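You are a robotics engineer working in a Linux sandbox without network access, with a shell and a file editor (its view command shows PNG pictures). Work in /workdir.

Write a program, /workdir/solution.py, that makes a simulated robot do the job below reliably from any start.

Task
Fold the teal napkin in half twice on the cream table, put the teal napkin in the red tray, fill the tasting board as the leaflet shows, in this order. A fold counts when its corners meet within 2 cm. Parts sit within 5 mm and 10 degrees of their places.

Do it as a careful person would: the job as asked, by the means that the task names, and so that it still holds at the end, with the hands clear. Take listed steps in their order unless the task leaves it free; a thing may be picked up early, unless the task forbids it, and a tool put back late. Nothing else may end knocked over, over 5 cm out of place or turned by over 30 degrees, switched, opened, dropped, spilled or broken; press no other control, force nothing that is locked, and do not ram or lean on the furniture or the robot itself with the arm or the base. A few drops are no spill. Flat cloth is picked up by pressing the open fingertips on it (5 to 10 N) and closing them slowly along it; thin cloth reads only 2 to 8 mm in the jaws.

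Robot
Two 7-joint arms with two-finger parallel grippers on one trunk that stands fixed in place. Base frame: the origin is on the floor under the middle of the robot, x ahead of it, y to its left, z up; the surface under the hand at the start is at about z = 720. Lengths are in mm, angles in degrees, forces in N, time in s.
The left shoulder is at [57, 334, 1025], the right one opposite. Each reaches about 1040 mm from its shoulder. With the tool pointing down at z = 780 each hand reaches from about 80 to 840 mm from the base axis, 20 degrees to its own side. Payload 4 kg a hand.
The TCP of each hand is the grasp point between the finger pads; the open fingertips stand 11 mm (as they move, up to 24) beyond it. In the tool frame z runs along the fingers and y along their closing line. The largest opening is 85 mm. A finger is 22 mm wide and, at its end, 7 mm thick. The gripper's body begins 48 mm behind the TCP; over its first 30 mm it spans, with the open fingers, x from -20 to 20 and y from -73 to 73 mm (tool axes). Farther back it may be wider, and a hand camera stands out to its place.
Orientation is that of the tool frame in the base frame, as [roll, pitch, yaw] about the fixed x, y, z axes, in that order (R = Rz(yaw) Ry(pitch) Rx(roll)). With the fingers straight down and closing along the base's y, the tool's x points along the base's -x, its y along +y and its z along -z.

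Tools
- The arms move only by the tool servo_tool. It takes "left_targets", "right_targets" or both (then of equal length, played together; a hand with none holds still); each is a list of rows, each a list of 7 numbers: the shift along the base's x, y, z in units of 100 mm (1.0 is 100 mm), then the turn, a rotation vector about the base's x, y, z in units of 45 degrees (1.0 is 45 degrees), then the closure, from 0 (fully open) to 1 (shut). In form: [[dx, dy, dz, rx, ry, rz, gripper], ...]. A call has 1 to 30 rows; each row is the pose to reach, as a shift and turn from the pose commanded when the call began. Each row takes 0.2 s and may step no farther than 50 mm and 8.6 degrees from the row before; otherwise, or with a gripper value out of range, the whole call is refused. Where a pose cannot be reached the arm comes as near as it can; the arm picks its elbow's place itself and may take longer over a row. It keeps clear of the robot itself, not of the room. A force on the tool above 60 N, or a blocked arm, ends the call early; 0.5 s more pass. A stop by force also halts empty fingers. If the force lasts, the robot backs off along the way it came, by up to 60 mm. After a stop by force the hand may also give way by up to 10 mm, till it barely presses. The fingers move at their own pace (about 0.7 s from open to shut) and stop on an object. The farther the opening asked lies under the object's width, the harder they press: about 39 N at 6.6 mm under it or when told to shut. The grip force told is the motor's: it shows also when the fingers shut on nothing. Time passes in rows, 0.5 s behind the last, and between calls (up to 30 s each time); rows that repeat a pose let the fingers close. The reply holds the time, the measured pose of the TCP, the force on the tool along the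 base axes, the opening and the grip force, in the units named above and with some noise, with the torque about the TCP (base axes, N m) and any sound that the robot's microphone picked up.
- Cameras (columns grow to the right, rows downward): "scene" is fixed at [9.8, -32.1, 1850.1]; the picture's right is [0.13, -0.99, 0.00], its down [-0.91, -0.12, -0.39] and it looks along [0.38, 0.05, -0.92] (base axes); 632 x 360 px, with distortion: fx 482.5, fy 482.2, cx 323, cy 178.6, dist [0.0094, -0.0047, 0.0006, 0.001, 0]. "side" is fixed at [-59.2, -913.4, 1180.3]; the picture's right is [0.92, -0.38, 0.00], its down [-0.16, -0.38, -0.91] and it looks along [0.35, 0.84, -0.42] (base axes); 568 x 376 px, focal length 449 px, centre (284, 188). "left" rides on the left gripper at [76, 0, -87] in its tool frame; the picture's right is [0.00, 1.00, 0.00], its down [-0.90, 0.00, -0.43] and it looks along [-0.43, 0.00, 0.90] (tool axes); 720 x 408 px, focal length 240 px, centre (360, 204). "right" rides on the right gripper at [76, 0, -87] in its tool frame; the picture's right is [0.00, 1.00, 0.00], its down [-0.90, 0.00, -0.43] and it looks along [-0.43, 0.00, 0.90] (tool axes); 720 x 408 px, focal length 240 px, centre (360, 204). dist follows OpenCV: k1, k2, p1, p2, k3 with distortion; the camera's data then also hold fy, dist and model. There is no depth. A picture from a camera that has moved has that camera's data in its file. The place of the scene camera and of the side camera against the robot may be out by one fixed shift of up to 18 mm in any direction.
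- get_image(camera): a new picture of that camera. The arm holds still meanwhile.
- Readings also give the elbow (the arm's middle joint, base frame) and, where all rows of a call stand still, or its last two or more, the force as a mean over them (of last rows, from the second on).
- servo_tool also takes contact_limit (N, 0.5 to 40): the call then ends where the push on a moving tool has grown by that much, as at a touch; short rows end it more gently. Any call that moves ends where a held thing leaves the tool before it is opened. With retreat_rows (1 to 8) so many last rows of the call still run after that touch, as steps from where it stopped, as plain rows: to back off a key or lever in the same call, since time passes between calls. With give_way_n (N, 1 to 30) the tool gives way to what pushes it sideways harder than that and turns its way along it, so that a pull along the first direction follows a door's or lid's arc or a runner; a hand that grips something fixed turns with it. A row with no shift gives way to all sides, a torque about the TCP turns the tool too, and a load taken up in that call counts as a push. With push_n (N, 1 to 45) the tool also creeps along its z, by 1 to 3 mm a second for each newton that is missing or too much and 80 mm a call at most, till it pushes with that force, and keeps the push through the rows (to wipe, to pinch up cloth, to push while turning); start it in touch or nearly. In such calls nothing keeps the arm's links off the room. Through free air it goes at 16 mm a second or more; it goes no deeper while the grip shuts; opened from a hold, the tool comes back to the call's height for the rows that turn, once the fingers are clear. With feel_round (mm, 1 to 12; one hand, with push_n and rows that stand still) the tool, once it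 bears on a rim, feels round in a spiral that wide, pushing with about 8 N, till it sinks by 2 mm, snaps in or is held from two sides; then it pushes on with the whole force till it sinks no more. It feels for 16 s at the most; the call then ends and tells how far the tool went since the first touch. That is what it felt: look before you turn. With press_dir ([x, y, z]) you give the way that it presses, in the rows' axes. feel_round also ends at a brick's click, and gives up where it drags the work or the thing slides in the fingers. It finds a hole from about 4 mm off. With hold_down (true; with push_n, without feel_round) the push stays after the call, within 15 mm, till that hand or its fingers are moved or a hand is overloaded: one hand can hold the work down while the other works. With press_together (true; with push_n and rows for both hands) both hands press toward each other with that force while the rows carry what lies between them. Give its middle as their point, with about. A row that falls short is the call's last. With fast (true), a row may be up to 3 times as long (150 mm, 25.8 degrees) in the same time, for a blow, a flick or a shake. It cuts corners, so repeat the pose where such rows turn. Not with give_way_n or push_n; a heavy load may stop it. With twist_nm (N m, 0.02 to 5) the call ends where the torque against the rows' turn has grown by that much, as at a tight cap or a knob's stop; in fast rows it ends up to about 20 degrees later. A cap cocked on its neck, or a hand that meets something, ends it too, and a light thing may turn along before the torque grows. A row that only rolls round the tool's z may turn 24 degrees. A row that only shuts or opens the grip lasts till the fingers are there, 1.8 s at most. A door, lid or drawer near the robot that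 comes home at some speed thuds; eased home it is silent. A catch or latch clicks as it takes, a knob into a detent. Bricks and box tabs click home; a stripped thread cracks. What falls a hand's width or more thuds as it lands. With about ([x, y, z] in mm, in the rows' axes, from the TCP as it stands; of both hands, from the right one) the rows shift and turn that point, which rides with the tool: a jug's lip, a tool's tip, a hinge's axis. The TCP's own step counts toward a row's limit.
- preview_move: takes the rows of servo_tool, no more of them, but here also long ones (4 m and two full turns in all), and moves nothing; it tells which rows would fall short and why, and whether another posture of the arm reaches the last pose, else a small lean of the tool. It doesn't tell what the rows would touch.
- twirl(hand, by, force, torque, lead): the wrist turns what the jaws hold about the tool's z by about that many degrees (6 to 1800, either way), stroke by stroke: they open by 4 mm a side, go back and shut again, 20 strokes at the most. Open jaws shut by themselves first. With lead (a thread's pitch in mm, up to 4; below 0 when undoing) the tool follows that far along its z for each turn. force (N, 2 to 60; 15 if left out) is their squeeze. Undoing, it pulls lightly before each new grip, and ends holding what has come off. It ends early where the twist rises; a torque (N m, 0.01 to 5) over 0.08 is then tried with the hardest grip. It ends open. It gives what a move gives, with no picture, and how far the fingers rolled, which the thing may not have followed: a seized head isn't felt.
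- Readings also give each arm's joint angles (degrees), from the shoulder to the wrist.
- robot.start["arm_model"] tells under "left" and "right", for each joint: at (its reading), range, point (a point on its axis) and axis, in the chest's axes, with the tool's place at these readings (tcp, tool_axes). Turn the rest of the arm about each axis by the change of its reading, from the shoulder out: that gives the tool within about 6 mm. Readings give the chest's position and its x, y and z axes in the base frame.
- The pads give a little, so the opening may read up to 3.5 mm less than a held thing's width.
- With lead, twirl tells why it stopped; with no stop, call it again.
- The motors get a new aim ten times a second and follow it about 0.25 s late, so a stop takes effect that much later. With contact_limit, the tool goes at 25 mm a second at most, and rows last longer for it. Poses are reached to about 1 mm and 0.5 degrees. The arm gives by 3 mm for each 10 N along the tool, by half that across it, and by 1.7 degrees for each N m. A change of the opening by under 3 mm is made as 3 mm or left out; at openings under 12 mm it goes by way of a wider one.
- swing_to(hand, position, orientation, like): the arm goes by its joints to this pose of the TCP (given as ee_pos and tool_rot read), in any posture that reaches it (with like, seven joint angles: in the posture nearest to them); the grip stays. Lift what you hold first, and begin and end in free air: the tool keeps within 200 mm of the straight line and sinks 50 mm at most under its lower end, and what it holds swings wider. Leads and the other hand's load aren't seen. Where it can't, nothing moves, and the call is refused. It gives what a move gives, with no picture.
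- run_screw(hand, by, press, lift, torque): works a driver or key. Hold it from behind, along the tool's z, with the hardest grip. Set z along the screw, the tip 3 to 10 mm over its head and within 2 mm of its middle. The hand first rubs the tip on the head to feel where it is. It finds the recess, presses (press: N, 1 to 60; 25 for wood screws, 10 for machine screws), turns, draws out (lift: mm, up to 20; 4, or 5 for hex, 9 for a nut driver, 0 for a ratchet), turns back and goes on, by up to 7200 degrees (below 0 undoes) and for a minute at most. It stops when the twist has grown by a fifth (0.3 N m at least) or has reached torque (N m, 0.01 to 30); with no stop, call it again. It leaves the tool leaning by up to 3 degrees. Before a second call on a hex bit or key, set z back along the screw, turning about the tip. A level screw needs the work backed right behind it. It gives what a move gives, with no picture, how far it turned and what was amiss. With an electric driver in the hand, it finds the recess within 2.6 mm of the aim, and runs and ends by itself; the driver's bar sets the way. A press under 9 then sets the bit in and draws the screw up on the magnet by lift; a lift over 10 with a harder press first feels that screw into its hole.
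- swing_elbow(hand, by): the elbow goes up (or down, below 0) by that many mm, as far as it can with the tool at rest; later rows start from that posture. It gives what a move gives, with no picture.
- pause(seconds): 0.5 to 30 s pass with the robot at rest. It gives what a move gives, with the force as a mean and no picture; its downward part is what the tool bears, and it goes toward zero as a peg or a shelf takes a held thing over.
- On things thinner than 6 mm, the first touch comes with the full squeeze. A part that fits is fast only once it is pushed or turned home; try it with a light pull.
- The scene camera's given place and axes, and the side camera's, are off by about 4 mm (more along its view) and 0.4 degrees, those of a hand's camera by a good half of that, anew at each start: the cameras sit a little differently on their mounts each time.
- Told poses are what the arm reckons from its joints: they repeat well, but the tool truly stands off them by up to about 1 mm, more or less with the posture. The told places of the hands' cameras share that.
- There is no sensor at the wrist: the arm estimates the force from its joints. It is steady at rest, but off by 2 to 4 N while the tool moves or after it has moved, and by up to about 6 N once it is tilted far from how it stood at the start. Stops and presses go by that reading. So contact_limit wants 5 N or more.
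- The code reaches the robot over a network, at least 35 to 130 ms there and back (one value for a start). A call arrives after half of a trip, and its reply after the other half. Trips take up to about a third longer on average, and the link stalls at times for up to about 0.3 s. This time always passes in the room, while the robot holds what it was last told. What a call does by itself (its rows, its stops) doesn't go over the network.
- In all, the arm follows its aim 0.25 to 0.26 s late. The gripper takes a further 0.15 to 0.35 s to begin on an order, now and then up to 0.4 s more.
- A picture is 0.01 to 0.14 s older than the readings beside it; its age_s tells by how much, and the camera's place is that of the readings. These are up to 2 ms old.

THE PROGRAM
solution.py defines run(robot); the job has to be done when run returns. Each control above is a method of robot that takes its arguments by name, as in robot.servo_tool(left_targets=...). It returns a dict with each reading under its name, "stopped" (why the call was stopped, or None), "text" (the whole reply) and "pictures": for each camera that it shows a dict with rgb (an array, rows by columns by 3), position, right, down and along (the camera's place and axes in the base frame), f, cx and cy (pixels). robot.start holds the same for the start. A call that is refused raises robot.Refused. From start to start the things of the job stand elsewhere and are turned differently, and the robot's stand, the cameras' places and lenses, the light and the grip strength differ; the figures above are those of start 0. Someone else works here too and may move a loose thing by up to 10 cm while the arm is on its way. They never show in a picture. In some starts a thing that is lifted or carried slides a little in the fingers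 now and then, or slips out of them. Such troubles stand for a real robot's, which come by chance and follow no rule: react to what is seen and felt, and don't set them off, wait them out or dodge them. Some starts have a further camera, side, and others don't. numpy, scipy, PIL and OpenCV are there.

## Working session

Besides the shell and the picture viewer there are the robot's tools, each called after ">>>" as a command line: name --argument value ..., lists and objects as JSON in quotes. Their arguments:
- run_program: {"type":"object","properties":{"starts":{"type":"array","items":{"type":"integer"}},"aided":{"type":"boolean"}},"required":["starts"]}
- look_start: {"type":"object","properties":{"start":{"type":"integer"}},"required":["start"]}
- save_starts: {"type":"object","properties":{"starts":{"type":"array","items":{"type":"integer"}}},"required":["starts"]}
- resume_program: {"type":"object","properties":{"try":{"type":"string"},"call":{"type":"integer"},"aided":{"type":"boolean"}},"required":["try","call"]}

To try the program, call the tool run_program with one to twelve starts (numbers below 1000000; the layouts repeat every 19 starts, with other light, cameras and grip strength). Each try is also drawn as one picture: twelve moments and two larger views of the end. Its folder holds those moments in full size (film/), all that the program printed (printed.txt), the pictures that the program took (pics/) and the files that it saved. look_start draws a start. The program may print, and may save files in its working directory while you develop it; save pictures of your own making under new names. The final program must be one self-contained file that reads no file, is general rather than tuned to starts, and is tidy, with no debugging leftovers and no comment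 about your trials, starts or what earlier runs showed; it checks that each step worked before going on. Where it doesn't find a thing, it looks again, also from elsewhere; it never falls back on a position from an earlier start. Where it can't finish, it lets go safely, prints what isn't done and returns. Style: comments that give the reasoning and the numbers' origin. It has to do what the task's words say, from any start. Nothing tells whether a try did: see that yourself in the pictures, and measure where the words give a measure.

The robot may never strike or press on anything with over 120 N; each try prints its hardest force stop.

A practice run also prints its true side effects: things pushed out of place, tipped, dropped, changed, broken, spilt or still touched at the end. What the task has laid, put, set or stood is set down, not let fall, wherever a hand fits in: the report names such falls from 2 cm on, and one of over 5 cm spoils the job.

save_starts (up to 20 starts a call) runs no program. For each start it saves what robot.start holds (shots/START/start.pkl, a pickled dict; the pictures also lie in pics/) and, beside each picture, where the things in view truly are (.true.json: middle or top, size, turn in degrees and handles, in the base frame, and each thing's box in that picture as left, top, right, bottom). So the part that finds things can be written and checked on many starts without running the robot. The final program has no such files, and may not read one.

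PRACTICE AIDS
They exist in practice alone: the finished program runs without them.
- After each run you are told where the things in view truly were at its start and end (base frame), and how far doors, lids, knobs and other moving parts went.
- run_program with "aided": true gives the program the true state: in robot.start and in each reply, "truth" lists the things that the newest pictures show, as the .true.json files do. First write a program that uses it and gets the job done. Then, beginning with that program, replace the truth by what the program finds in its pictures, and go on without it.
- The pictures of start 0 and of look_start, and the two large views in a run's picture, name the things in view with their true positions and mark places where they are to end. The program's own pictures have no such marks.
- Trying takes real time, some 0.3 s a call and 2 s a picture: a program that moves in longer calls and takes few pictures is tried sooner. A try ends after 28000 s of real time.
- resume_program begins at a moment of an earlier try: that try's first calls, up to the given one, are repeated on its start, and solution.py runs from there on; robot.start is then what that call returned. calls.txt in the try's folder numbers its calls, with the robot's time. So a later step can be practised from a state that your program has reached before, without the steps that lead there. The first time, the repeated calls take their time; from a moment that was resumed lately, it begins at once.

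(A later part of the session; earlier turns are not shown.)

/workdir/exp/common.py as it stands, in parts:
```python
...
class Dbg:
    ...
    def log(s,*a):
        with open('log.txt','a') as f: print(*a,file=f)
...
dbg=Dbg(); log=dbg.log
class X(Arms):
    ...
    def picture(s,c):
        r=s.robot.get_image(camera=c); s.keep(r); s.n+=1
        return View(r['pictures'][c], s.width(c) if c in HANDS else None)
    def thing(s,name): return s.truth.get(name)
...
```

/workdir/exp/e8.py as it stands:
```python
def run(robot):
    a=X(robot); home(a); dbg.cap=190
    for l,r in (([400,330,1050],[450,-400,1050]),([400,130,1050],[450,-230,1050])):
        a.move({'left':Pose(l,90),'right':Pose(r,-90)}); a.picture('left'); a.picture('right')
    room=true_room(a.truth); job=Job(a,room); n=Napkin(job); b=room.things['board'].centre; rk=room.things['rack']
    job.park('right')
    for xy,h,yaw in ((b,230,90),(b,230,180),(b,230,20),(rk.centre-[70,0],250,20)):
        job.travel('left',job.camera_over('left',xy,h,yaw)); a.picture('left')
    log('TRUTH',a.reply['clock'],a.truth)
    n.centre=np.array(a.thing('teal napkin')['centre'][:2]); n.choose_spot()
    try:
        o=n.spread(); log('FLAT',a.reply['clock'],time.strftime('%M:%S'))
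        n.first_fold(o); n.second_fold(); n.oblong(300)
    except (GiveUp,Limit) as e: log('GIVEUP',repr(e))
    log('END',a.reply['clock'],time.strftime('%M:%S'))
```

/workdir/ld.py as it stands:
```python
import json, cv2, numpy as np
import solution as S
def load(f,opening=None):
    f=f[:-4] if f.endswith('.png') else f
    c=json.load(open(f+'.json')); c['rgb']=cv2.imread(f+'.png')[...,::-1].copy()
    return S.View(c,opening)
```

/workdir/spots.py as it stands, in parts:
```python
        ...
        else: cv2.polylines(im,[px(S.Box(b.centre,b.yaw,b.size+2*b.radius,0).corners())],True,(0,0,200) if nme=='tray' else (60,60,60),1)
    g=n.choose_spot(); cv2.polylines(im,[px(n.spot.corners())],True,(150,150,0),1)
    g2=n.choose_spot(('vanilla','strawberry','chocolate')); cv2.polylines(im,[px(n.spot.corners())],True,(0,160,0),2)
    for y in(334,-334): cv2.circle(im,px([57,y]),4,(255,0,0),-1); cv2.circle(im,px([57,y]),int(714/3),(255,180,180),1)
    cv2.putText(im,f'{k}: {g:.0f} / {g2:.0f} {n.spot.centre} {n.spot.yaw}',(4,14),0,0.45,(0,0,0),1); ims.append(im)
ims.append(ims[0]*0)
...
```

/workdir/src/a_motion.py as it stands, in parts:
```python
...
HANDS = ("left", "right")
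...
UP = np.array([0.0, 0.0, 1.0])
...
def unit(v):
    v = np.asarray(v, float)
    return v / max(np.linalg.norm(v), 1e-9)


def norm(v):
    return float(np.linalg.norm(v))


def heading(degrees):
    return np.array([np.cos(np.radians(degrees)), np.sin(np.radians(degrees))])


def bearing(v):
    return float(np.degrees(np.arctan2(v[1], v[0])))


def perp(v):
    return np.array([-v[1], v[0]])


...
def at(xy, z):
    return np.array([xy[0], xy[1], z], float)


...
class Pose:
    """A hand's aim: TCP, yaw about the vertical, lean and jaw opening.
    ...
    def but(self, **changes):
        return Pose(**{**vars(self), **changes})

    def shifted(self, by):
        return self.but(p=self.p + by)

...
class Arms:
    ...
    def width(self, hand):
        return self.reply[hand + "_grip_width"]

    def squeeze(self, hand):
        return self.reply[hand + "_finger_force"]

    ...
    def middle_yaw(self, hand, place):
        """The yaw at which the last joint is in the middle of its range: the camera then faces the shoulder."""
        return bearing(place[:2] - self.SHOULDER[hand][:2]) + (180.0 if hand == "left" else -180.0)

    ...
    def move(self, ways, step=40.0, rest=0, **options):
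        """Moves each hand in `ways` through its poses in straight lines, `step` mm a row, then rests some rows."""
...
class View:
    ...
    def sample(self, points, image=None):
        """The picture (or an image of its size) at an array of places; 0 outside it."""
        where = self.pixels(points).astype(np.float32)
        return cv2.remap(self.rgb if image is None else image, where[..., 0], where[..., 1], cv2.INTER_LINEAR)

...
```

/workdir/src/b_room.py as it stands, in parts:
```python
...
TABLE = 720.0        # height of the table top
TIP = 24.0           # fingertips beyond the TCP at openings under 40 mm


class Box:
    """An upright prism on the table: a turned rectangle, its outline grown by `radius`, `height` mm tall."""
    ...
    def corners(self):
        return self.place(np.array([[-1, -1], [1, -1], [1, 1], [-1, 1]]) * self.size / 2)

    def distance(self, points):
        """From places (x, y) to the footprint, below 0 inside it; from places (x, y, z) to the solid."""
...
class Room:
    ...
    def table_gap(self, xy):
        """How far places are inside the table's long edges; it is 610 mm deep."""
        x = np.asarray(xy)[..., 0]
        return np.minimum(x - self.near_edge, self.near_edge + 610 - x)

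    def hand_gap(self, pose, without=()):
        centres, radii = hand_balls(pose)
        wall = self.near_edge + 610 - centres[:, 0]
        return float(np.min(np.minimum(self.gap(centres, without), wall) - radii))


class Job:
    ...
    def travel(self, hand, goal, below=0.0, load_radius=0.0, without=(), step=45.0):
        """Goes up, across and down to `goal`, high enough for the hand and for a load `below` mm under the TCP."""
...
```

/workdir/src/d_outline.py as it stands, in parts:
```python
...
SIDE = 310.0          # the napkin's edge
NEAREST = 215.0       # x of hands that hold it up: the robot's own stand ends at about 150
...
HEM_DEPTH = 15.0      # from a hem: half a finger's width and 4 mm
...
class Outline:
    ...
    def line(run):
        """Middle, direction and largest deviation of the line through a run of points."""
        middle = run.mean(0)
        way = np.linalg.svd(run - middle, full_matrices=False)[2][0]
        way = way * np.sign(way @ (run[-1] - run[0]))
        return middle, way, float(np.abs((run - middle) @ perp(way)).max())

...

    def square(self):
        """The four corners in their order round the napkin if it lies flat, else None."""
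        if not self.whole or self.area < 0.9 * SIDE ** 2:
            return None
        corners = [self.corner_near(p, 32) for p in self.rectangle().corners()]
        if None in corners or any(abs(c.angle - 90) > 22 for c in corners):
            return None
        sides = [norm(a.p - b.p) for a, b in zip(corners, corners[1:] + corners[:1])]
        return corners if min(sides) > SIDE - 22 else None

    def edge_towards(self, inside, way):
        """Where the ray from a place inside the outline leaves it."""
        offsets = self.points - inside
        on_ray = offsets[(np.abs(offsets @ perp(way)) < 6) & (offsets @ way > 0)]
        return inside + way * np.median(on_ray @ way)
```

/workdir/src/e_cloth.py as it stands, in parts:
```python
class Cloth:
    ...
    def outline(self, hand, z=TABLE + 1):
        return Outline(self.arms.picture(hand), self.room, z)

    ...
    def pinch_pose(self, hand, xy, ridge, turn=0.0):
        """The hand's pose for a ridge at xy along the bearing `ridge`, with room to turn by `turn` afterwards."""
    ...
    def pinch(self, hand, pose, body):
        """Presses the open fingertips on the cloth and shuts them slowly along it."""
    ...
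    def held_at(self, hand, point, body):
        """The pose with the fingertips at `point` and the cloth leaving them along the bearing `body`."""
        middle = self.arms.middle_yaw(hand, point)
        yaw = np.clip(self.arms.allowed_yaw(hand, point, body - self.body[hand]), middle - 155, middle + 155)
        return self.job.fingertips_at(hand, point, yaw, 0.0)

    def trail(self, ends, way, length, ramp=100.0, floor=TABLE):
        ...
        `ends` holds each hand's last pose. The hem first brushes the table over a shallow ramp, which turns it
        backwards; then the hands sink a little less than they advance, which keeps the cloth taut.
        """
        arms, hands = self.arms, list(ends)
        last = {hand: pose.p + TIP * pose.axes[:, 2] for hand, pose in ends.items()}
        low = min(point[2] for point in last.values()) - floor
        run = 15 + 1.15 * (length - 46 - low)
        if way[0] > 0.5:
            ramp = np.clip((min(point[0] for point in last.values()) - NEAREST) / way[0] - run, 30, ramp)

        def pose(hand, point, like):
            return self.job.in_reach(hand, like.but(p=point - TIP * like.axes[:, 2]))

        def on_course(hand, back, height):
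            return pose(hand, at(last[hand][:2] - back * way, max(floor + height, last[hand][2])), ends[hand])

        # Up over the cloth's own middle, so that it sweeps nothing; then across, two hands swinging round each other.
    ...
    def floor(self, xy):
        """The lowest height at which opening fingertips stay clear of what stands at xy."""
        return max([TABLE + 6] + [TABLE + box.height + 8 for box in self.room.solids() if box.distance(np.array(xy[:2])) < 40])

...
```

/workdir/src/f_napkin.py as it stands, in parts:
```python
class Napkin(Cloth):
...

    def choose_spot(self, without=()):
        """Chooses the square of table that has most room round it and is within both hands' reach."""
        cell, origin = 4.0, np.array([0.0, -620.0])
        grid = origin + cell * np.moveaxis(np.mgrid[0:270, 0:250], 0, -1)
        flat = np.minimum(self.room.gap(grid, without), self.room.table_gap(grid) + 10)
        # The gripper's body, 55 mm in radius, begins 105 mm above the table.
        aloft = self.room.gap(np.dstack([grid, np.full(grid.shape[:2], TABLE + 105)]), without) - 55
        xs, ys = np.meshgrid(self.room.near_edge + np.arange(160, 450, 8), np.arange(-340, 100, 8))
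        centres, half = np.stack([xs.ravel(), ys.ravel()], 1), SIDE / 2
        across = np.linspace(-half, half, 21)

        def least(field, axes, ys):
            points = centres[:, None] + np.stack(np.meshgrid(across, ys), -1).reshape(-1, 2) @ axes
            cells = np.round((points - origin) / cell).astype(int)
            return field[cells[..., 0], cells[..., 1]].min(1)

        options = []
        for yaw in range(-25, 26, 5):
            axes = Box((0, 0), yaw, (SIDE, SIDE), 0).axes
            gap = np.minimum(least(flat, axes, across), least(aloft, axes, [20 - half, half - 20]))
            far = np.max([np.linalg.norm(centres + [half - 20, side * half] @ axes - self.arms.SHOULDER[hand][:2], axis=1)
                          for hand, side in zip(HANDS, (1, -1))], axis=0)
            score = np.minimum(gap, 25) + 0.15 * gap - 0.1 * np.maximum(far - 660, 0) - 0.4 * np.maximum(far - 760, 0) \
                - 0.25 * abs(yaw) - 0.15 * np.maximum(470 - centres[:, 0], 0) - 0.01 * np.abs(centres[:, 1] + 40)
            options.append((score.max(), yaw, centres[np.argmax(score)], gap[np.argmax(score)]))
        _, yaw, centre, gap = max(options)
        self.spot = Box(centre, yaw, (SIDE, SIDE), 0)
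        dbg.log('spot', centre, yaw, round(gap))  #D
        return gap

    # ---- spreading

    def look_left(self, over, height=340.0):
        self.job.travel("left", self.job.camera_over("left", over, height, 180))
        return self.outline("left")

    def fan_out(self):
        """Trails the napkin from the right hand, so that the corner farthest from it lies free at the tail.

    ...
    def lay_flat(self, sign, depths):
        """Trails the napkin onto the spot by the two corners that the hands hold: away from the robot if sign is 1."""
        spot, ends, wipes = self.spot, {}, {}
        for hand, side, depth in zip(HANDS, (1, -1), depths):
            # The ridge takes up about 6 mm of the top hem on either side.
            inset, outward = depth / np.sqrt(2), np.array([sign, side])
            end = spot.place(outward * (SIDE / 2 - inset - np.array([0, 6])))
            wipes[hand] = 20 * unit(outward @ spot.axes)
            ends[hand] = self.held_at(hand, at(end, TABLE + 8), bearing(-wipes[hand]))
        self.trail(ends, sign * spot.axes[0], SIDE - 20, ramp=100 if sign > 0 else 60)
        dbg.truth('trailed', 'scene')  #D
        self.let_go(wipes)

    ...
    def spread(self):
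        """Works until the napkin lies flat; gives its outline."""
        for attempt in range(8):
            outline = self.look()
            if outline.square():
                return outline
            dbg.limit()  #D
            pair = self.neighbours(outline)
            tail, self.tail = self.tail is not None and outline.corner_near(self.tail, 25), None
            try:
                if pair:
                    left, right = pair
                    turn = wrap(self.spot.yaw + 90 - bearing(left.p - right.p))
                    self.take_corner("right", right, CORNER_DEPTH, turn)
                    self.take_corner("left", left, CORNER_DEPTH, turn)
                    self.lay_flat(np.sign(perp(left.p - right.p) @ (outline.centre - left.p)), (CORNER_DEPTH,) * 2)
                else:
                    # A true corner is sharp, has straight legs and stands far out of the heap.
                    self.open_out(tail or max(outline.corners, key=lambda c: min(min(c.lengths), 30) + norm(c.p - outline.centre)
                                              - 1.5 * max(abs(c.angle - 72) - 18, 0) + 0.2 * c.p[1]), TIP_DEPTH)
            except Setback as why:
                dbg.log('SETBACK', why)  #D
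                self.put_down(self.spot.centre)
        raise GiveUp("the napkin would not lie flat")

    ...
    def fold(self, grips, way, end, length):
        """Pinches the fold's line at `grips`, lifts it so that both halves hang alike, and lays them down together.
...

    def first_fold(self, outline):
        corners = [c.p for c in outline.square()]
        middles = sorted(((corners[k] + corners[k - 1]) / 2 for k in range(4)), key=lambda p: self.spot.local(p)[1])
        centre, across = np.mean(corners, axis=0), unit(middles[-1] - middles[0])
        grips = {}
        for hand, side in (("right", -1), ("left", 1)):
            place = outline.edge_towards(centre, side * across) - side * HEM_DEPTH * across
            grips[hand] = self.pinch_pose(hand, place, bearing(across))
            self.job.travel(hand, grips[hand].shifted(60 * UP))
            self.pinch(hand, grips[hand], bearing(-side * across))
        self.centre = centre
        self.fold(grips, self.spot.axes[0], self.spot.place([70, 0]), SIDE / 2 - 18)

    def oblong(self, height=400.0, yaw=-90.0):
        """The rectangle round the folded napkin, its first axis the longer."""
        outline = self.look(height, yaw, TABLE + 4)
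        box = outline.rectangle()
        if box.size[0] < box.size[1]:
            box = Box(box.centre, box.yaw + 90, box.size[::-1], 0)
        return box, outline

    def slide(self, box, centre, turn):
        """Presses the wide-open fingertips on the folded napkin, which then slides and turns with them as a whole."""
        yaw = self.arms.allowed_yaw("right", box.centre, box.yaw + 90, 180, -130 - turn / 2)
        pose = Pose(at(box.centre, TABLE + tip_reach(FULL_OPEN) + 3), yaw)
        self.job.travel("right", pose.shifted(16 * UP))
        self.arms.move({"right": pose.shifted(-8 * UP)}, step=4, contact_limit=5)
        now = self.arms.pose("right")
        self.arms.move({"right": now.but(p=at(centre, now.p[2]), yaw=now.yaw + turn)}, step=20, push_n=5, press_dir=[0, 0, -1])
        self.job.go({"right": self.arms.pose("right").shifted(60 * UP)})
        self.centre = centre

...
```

View /workdir/view/m.png

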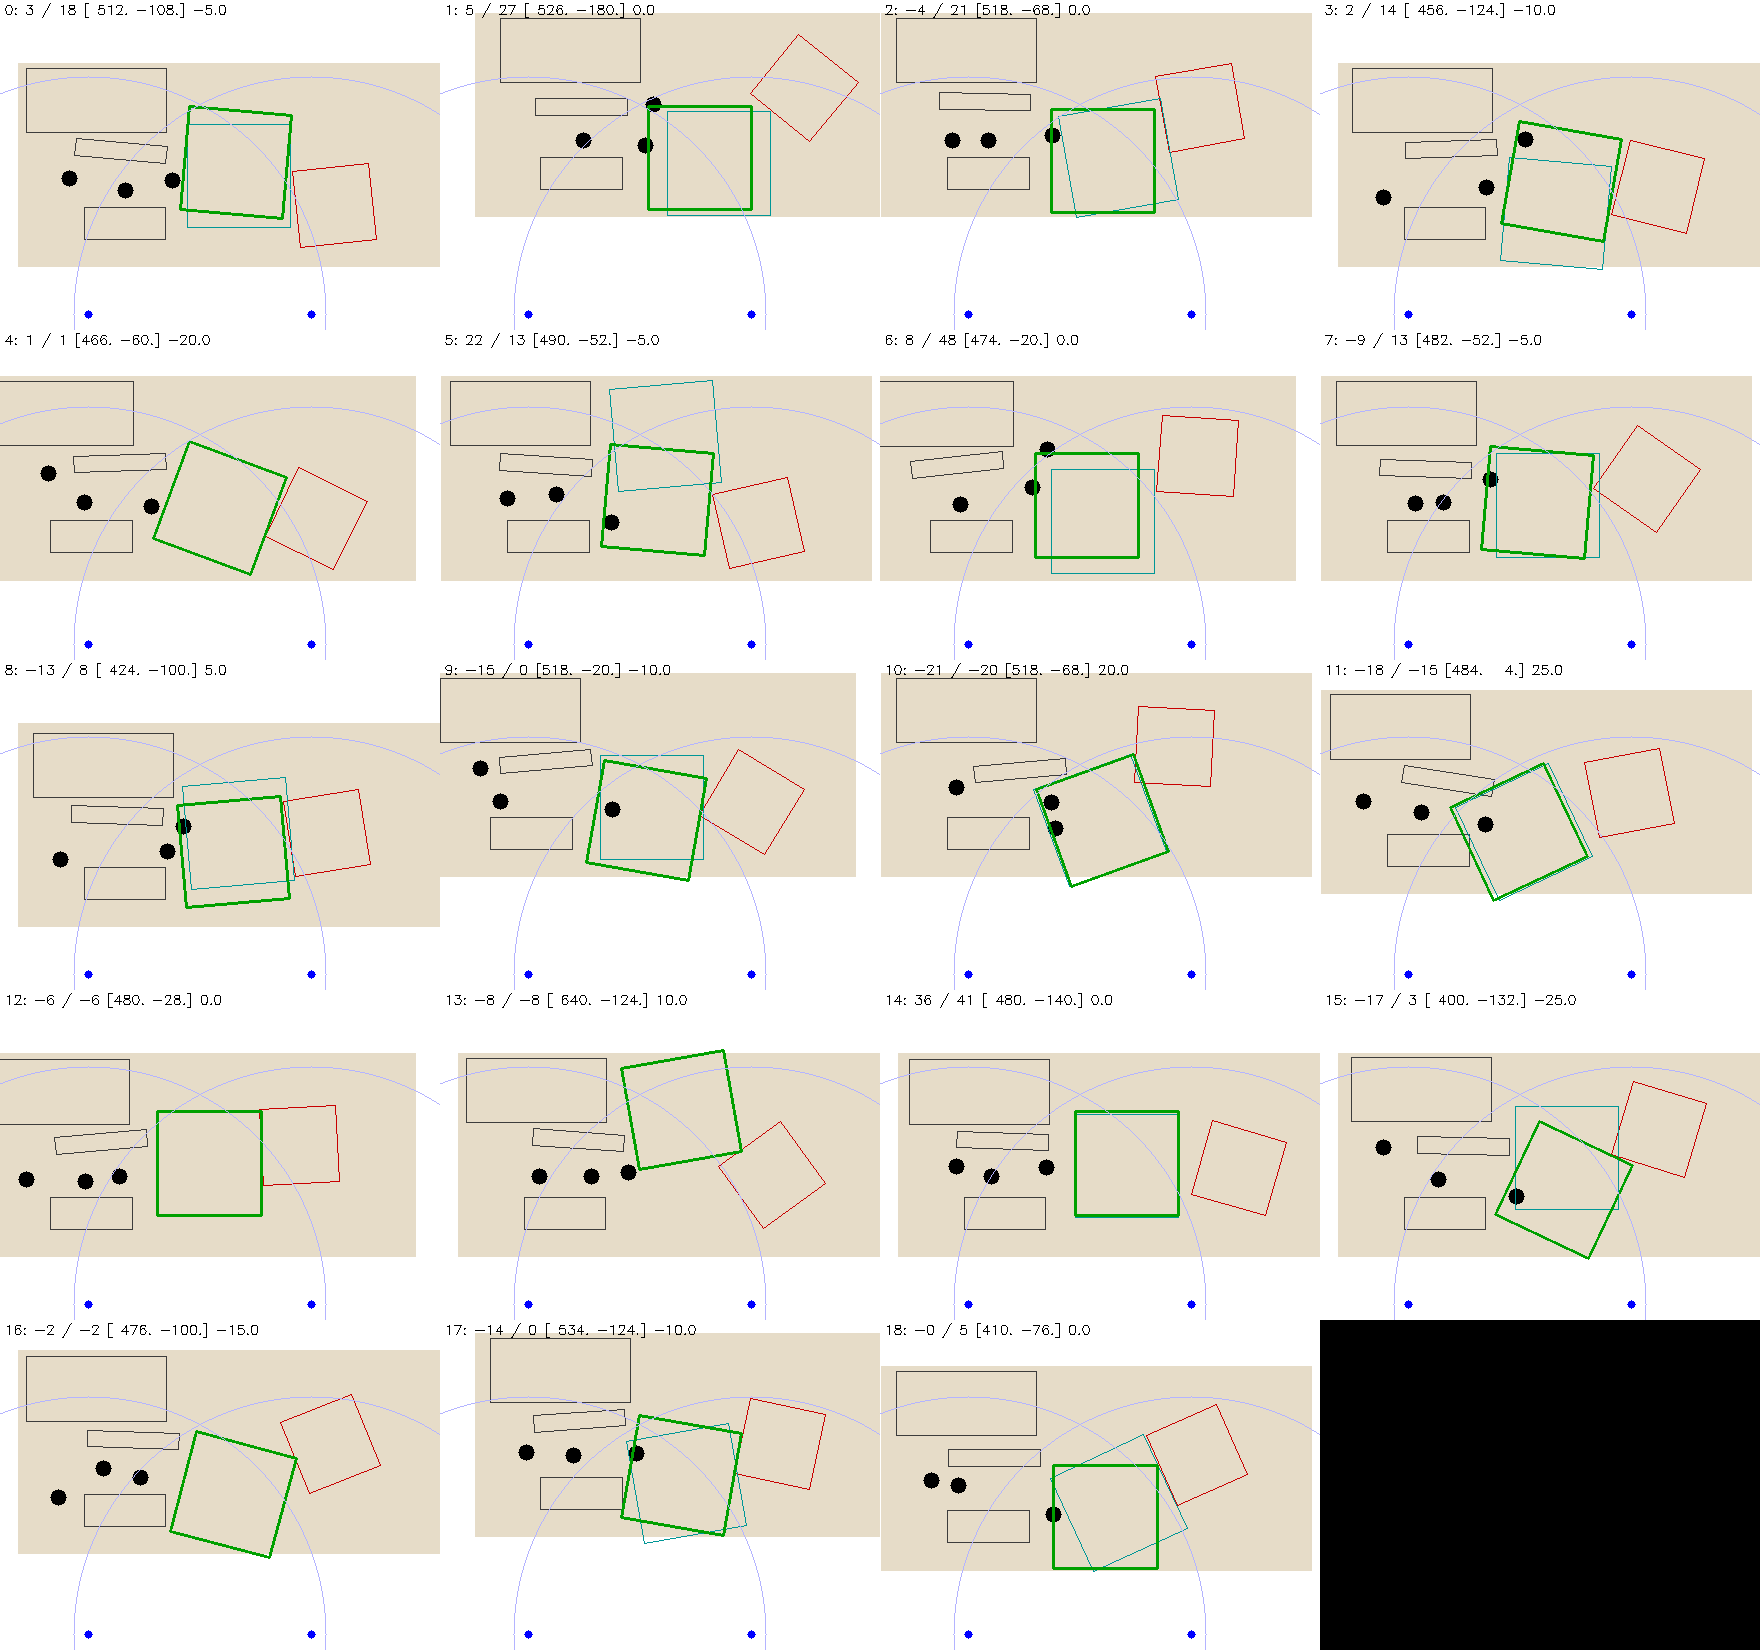

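```bash
cd /workdir; cat > /tmp/ts.py <<'E'
import sys; sys.path.insert(0,'/workdir')
import ld, numpy as np, cv2, solution as S
ims=[]
for f,c in (('014',(460,82)),('018',(460,82)),('014',(466,393)),('011',(428,224)),('016',(428,224)),('021',(428,224))):
    v=ld.load(f'runs/005_start0/pics/{f}_left.png',85); c=np.array(c,float)
    # vertical section through the axis, facing the camera
    d=S.unit(c-v.position[:2]); s=6
    us=np.arange(-45*s,45*s)/s; zs=800-np.arange(0,110*s)/s
    U,Z=np.meshgrid(us,zs); P=np.dstack([c[0]-U*d[1],c[1]+U*d[0],Z])
    im=v.sample(P)[...,::-1].copy()
    for z in range(720,790,10): cv2.line(im,(0,int((800-z)*s)),(30,int((800-z)*s)),(255,0,0)); cv2.line(im,(im.shape[1]-30,int((800-z)*s)),(im.shape[1],int((800-z)*s)),(255,0,0)); cv2.putText(im,str(z-720),(32,int((800-z)*s)+4),0,.4,(255,0,0))
    for z,r in ((720,19),(754,24.5),(780,5.5)):
        q=np.array([S.at(c+r*S.heading(a),z) for a in range(0,360,10)]); ray=q-v.position; t=((c-v.position[:2])@d)/(ray[:,:2]@d); w=v.position+ray*t[:,None]
        for p in w: cv2.circle(im,(int(((p[:2]-c)@S.perp(d)+45)*s),int((800-p[2])*s)),1,(0,0,255),-1)
    ims.append(im)
cv2.imwrite('view/m.png',np.vstack([np.hstack(ims[:3]),np.hstack(ims[3:])]))
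E
python3 /tmp/ts.py; python3 - <<'E'
import cv2
im=cv2.imread('/workdir/start0/pics/000_side.png'); print(im.shape)
E
```

```text
(376, 568, 3)
```

View /workdir/view/m.png

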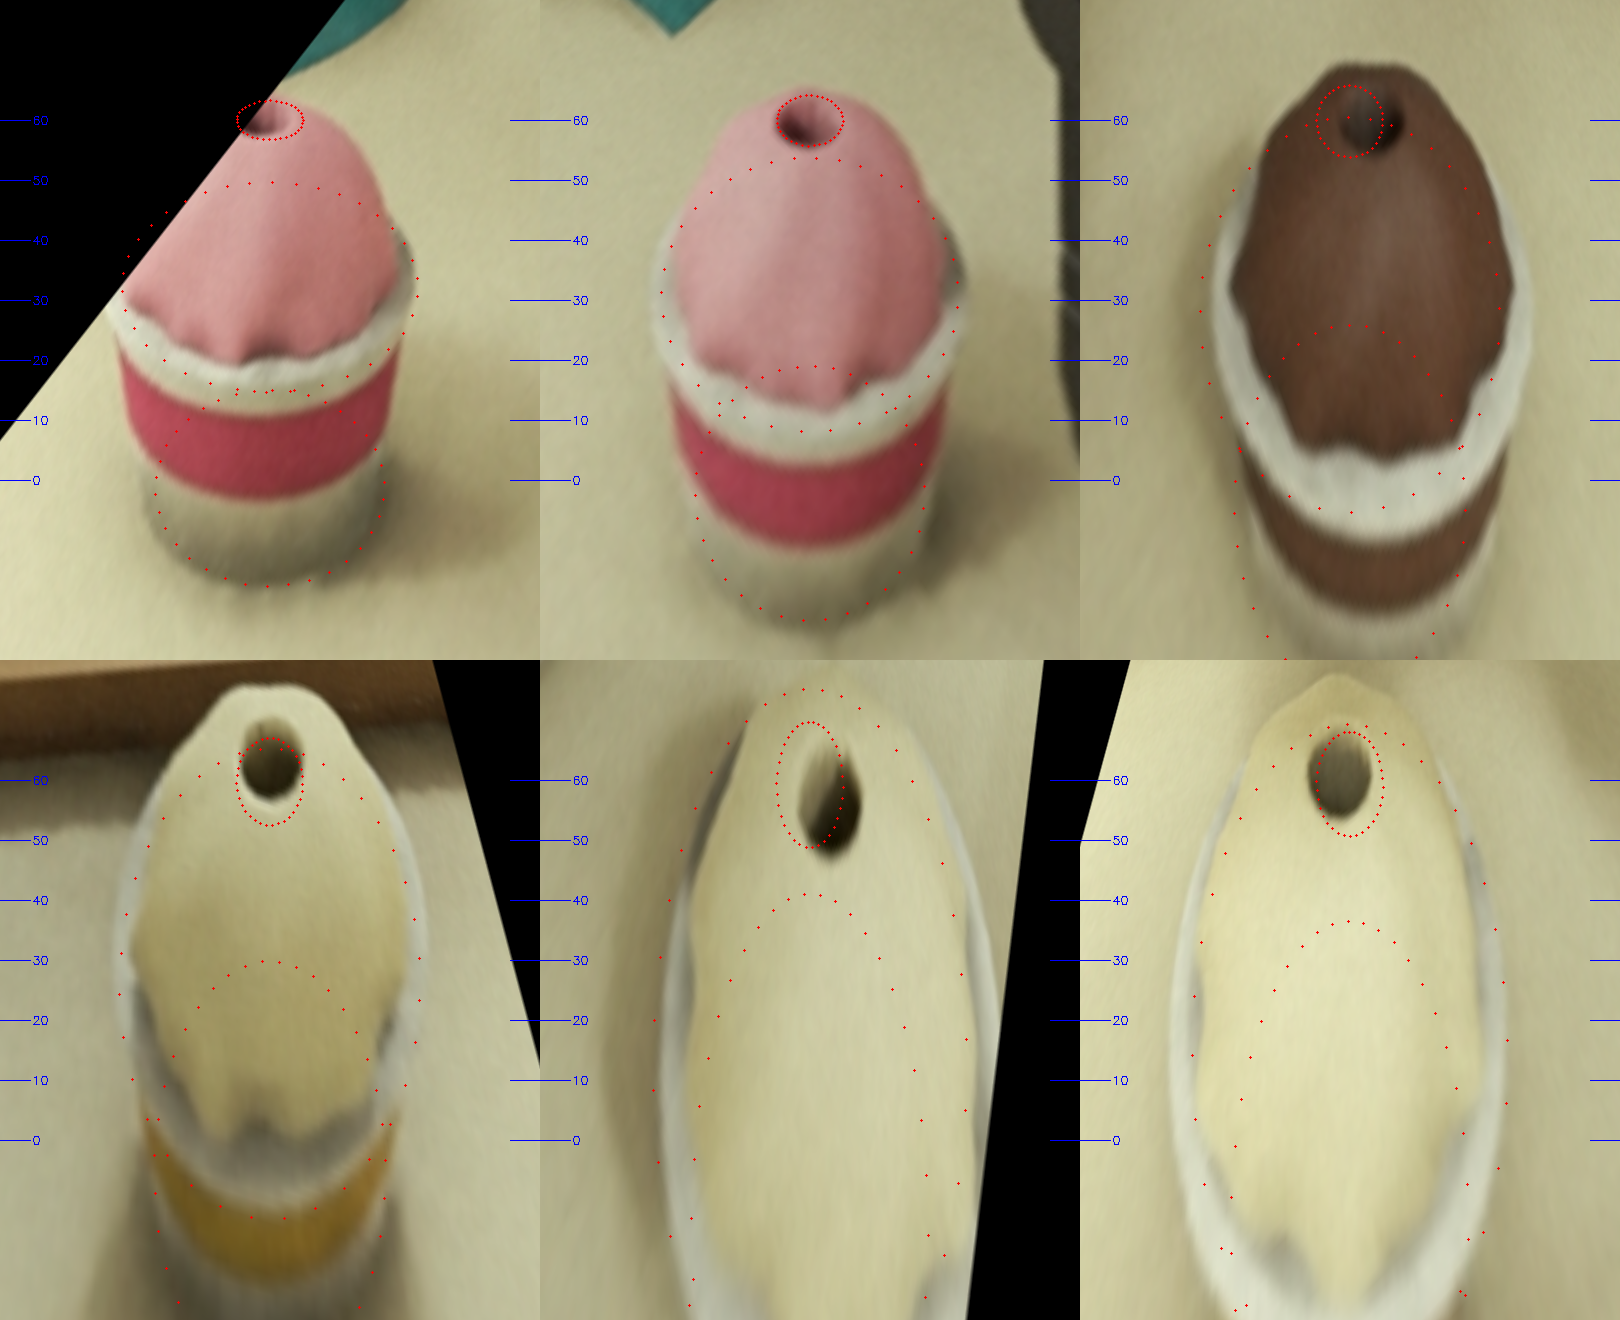

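```bash
cd /workdir; python3 - <<'E'
s=open('src/f_napkin.py').read()
a=s.index('    def choose_spot'); b=s.index('    # ---- spreading')
s=s[:a]+'''    def choose_spot(self):
        """Chooses the square of table that has most room round it and is within both hands' reach.

        Tasters do not count, since they can be set aside. The far part is only laid down to be lifted again, so it
        may lie over the tray's rim.
        """
        room, cell, origin = self.room, 4.0, np.array([0.0, -620.0])
        grid = origin + cell * np.moveaxis(np.mgrid[0:270, 0:250], 0, -1)
        near = np.minimum(room.gap(grid, FLAVOURS), room.table_gap(grid) + 15)
        far = np.minimum(room.gap(grid, FLAVOURS + ("tray",)), near + 70)
        # The gripper's body, 55 mm in radius, begins 105 mm above the table.
        aloft = room.gap(np.dstack([grid, np.full(grid.shape[:2], TABLE + 105)]), FLAVOURS) - 55
        xs, ys = np.meshgrid(room.near_edge + np.arange(160, 450, 8), np.arange(-340, 100, 8))
        centres, half = np.stack([xs.ravel(), ys.ravel()], 1), SIDE / 2
        across = np.linspace(-half, half, 21)

        def least(field, axes, xs, ys):
            points = centres[:, None] + np.stack(np.meshgrid(xs, ys), -1).reshape(-1, 2) @ axes
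            cells = np.round((points - origin) / cell).astype(int)
            return field[cells[..., 0], cells[..., 1]].min(1)

        options = []
        for yaw in range(-25, 26, 5):
            axes = Box((0, 0), yaw, (SIDE, SIDE), 0).axes
            gap = np.min([least(near, axes, across[:13], across), least(far, axes, across[13:], across),
                          least(aloft, axes, across, [20 - half, half - 20])], axis=0)
            stretch = np.max([np.linalg.norm(centres + [half - 20, side * half] @ axes - self.arms.SHOULDER[hand][:2], axis=1)
                              for hand, side in zip(HANDS, (1, -1))], axis=0)
            score = np.minimum(gap, 22) + 0.15 * gap + 0.1 * np.minimum(least(near, axes, across, across), 10) \\
                - 0.1 * np.maximum(stretch - 660, 0) - 0.4 * np.maximum(stretch - 760, 0) \\
                - 0.25 * abs(yaw) - 0.12 * np.maximum(470 - centres[:, 0], 0) - 0.01 * np.abs(centres[:, 1] + 40)
            options.append((score.max(), yaw, centres[np.argmax(score)], gap[np.argmax(score)]))
        _, yaw, centre, gap = max(options)
        self.spot = Box(centre, yaw, (SIDE, SIDE), 0)
        dbg.log('spot', centre, yaw, round(gap))  #D
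        return gap  #D

'''+s[b:]
s=s.replace('''            if outline.square():
                return outline
''','''            if outline.middle_line(self.spot):
                return outline
''')
a=s.index('    def first_fold'); b=s.index('    def oblong')
s=s[:a]+'''    def first_fold(self, outline):
        left, right = outline.middle_line(self.spot)
        across, grips = unit(left - right), {}
        for hand, place in (("right", right + HEM_DEPTH * across), ("left", left - HEM_DEPTH * across)):
            grips[hand] = self.pinch_pose(hand, place, bearing(across))
            self.job.travel(hand, grips[hand].shifted(60 * UP))
            self.pinch(hand, grips[hand], bearing(across))
        self.centre = (left + right) / 2
        self.fold(grips, self.spot.axes[0], self.spot.place([50, 0]), SIDE / 2 - 18)

'''+s[b:]
s=s.replace("wipes[hand] = 20 * unit(outward @ spot.axes)\n            ends[hand] = self.held_at(hand, at(end, TABLE + 8), bearing(-wipes[hand]))",
"wipes[hand] = 18 * sign * spot.axes[0]\n            ends[hand] = self.held_at(hand, at(end, self.floor(end) + 2), bearing(-outward @ spot.axes))")
s=s.replace("a.p, TABLE + 200","")
s=s.replace('''        pose = Pose(at(box.centre''','''        pose = Pose(at(box.centre''')
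s=s.replace("self.pinch(hand, grips[hand], bearing(-side * across))","self.pinch(hand, grips[hand], bearing(across))")
open('src/f_napkin.py','w').write(s)
s=open('src/d_outline.py').read()
a=s.index('    def square'); b=s.index('    def edge_towards')
s=s[:a]+'''    def middle_line(self, spot):
        """The middles of the left and right hems if the napkin lies flat enough to tell them, else None.

        That takes two square corners from which the side hems run straight to beyond their middles.
        """
        found = []
        for a in self.corners:
            for b in self.corners:
                across = spot.axes @ (a.p - b.p)
                if abs(norm(across) - SIDE) > 14 or abs(bearing(across) - 90) > 45:
                    continue
                way = unit(perp(a.p - b.p)) * np.sign(perp(a.p - b.p) @ (self.centre - a.p))
                middles = [self.along_hem(c, way) for c in (a, b)]
                fault = abs(a.angle - 90) + abs(b.angle - 90) + abs(norm(across) - SIDE)
                if all(m is not None for m in middles) and fault < 30 and norm(middles[0] - middles[1]) > SIDE - 22:
                    found.append((fault, *middles))
        return min(found, key=lambda line: line[0])[1:] if found and self.area > 0.8 * SIDE ** 2 else None

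    def along_hem(self, corner, way):
        """The place half a side from a corner along the hem that leaves it by `way`, if that hem runs straight."""
        first = int(np.argmin(np.linalg.norm(self.points - corner.p, axis=1)))
        runs = [self.points[(first + step * np.arange(int(SIDE / 2) + 25)) % len(self.points)] for step in (1, -1)]
        run = max(runs, key=lambda run: (run[-1] - corner.p) @ way)
        _, direction, bend = self.line(run[4:])
        if bend > 7 or direction @ way < np.cos(np.radians(12)):
            return None
        return run[np.argmin(np.abs(np.linalg.norm(run - corner.p, axis=1) - SIDE / 2))]

'''+s[b:]
open('src/d_outline.py','w').write(s)
s=open('src/b_room.py').read()
s=s.replace('''TIP = 24.0           # fingertips beyond the TCP at openings under 40 mm
''','''TIP = 24.0           # fingertips beyond the TCP at openings under 40 mm
FLAVOURS = ("vanilla", "strawberry", "chocolate")   # the leaflet's order, from left to right
''')
open('src/b_room.py','w').write(s)
s=open('src/e_cloth.py').read()
s=s.replace('''(min(point[0] for point in last.values()) - NEAREST) / way[0] - run, 30, ramp)''','''(min(point[0] for point in last.values()) - NEAREST) / way[0] - run, 40, ramp)''')
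open('src/e_cloth.py','w').write(s)
s=open('exp/e8.py').read()
s=s.replace('''n.choose_spot()
''','''n.choose_spot()
    for f in sorted(FLAVOURS,key=lambda f:-room.things[f].centre[1]):
        if n.spot.distance(room.things[f].centre)<70: aside(a,job,f,n.spot)
''')
s=s.replace('''def run(robot):''','''def best_yaw(a,job,name,p,opening):
    mid=a.middle_yaw('left',p)
    return max((min(job.room.hand_gap(Pose(p,y,opening=opening),[name]),15)-0.02*abs(y-a.yaw['left']),y) for y in mid+np.arange(-130,131,10))
def aside(a,job,name,spot):
    room=job.room; a.picture('scene'); c=np.array(a.thing(name+' taster')['centre'][:2])
    g=np.stack(np.meshgrid(room.near_edge+np.arange(50,400,10),np.arange(100,480,10)),-1).reshape(-1,2).astype(float)
    score=np.minimum(room.gap(g,[name]),62)+np.minimum(spot.distance(g)-130,0)-0.01*np.linalg.norm(g-c,axis=1)+np.minimum(room.things['board'].centre[1]+200-g[:,1],0)
    d=g[np.argmax(score)]; g1,y=best_yaw(a,job,name,at(c,763),72); pose=Pose(at(c,763),y,opening=72)
    job.travel('left',pose.shifted(70*UP)); a.picture('left'); c=np.array(a.thing(name+' taster')['centre'][:2]); pose=pose.but(p=at(c,763)); job.travel('left',pose,without=[name],step=25)
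    a.move({'left':pose.but(opening=45.5)},rest=3); w=a.width('left'),a.squeeze('left')
    g2,y=best_yaw(a,job,name,at(d,763),64); end=Pose(at(d,768),y,opening=45.5)
    job.travel('left',end,below=45,load_radius=28,without=[name],step=30); a.picture('left')
    s=a.move({'left':end.shifted(-8*UP)},step=3,contact_limit=5); z=a.pose('left').p[2]
    a.move({'left':a.pose('left').but(opening=66)},rest=2); a.move({'left':a.pose('left').shifted(70*UP)}); room.things[name].centre=d
    log('aside',name,c,d,round(g1),round(g2),w,z,a.reply['clock'])
def run(robot):''').replace('dbg.cap=190','dbg.cap=215')
open('exp/e8.py','w').write(s)
s=open('spots.py').read()
s=s.replace("g=n.choose_spot(); cv2.polylines(im,[px(n.spot.corners())],True,(150,150,0),1)","g=0").replace("('vanilla','strawberry','chocolate')","")
open('spots.py','w').write(s)
E
./build.sh common e8; python3 spots.py;  python3 /tmp/m1.py 0 1 2 4 5 6 7 10 11 12 13 14 15 16 18 2>&1 | tail -80
```

```text
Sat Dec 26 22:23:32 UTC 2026
start 0
    ROOM left -4 aside
    ROOM left -3 
    REACH right 253 
   ['spot [ 512. -108.] -5 18', 'FLAT 129.6 23:44', 'END 232.6 23:45']
start 1
    ROOM left -4 aside
    ROOM left -3 
    REACH left 742 
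    REACH left 735 aside
    REACH left 729 let_go
   ['spot [ 526. -188.] 0 35', 'FLAT 142.8 23:46', 'END 246.0 23:47']
start 2
    ROOM left -4 aside
    ROOM left -3 
   ['spot [526. -76.] 0 33', 'FLAT 129.8 23:48', 'END 232.2 23:48']
start 4
    ROOM left -4 aside
    ROOM left -3 
    ROOM left -2 let_go
   ['spot [466. -60.] -25 4', 'FLAT 134.4 23:50', 'END 238.8 23:50']
start 5
    ROOM left -4 aside
    ROOM left -3 
    REACH right 262 
   ['spot [442. -52.] -10 20', 'FLAT 131.6 23:51', 'END 234.2 23:52']
start 6
    YAW left -166 
    ROOM left -4 aside
    ROOM left -3 
    REACH right 255 
   ['spot [474. -28.] 0 51', 'FLAT 140.0 23:53', 'END 241.8 23:53']
start 7
    ROOM left -4 aside
    ROOM left -3 
    REACH right 253 
   ['spot [474. -60.] -5 23', 'FLAT 142.0 23:55', 'END 244.4 23:55']
start 10
   ['spot [ 510. -172.] 0 21', 'FLAT 117.4 23:56', 'END 220.2 23:57']
start 11
    ROOM left -4 aside
    ROOM left -3 
    HANDS 7 put_down
    HANDS -23 let_go
    HANDS -37 
    ROOM right 2 
   ['spot [476. -92.] -15 3', 'SETBACK no hand can get at the napkin there', 'FLAT 114.0 23:58', 'END 218.0 23:58']
start 12
    REACH right 256 
   ['spot [400. -28.] -15 22', 'FLAT 122.2 23:59', 'END 225.4 24:00']
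start 13
    ROOM left -4 aside
    ROOM left -3 
    REACH right 255 
    ROOM right 2 
   ['spot [ 400. -132.] -20 13', 'FLAT 134.0 24:01', 'END 237.8 24:01']
start 14
    REACH right 253 
   ['spot [ 480. -140.] 0 41', 'FLAT 116.0 24:03', 'END 218.8 24:03']
start 15
    ROOM left -4 aside
    ROOM left -3 
    REACH right 252 
   ['spot [ 424. -180.] 0 22', 'FLAT 125.8 24:04', 'END 228.6 24:05']
start 16
   ['spot [ 476. -140.] -5 23', 'FLAT 119.6 24:06', 'END 222.8 24:06']
start 18
    ROOM left -4 aside
    ROOM left -3 
    REACH right 251 
   ['spot [466. -92.] -5 24', 'FLAT 129.6 24:07', 'END 232.2 24:08']
```

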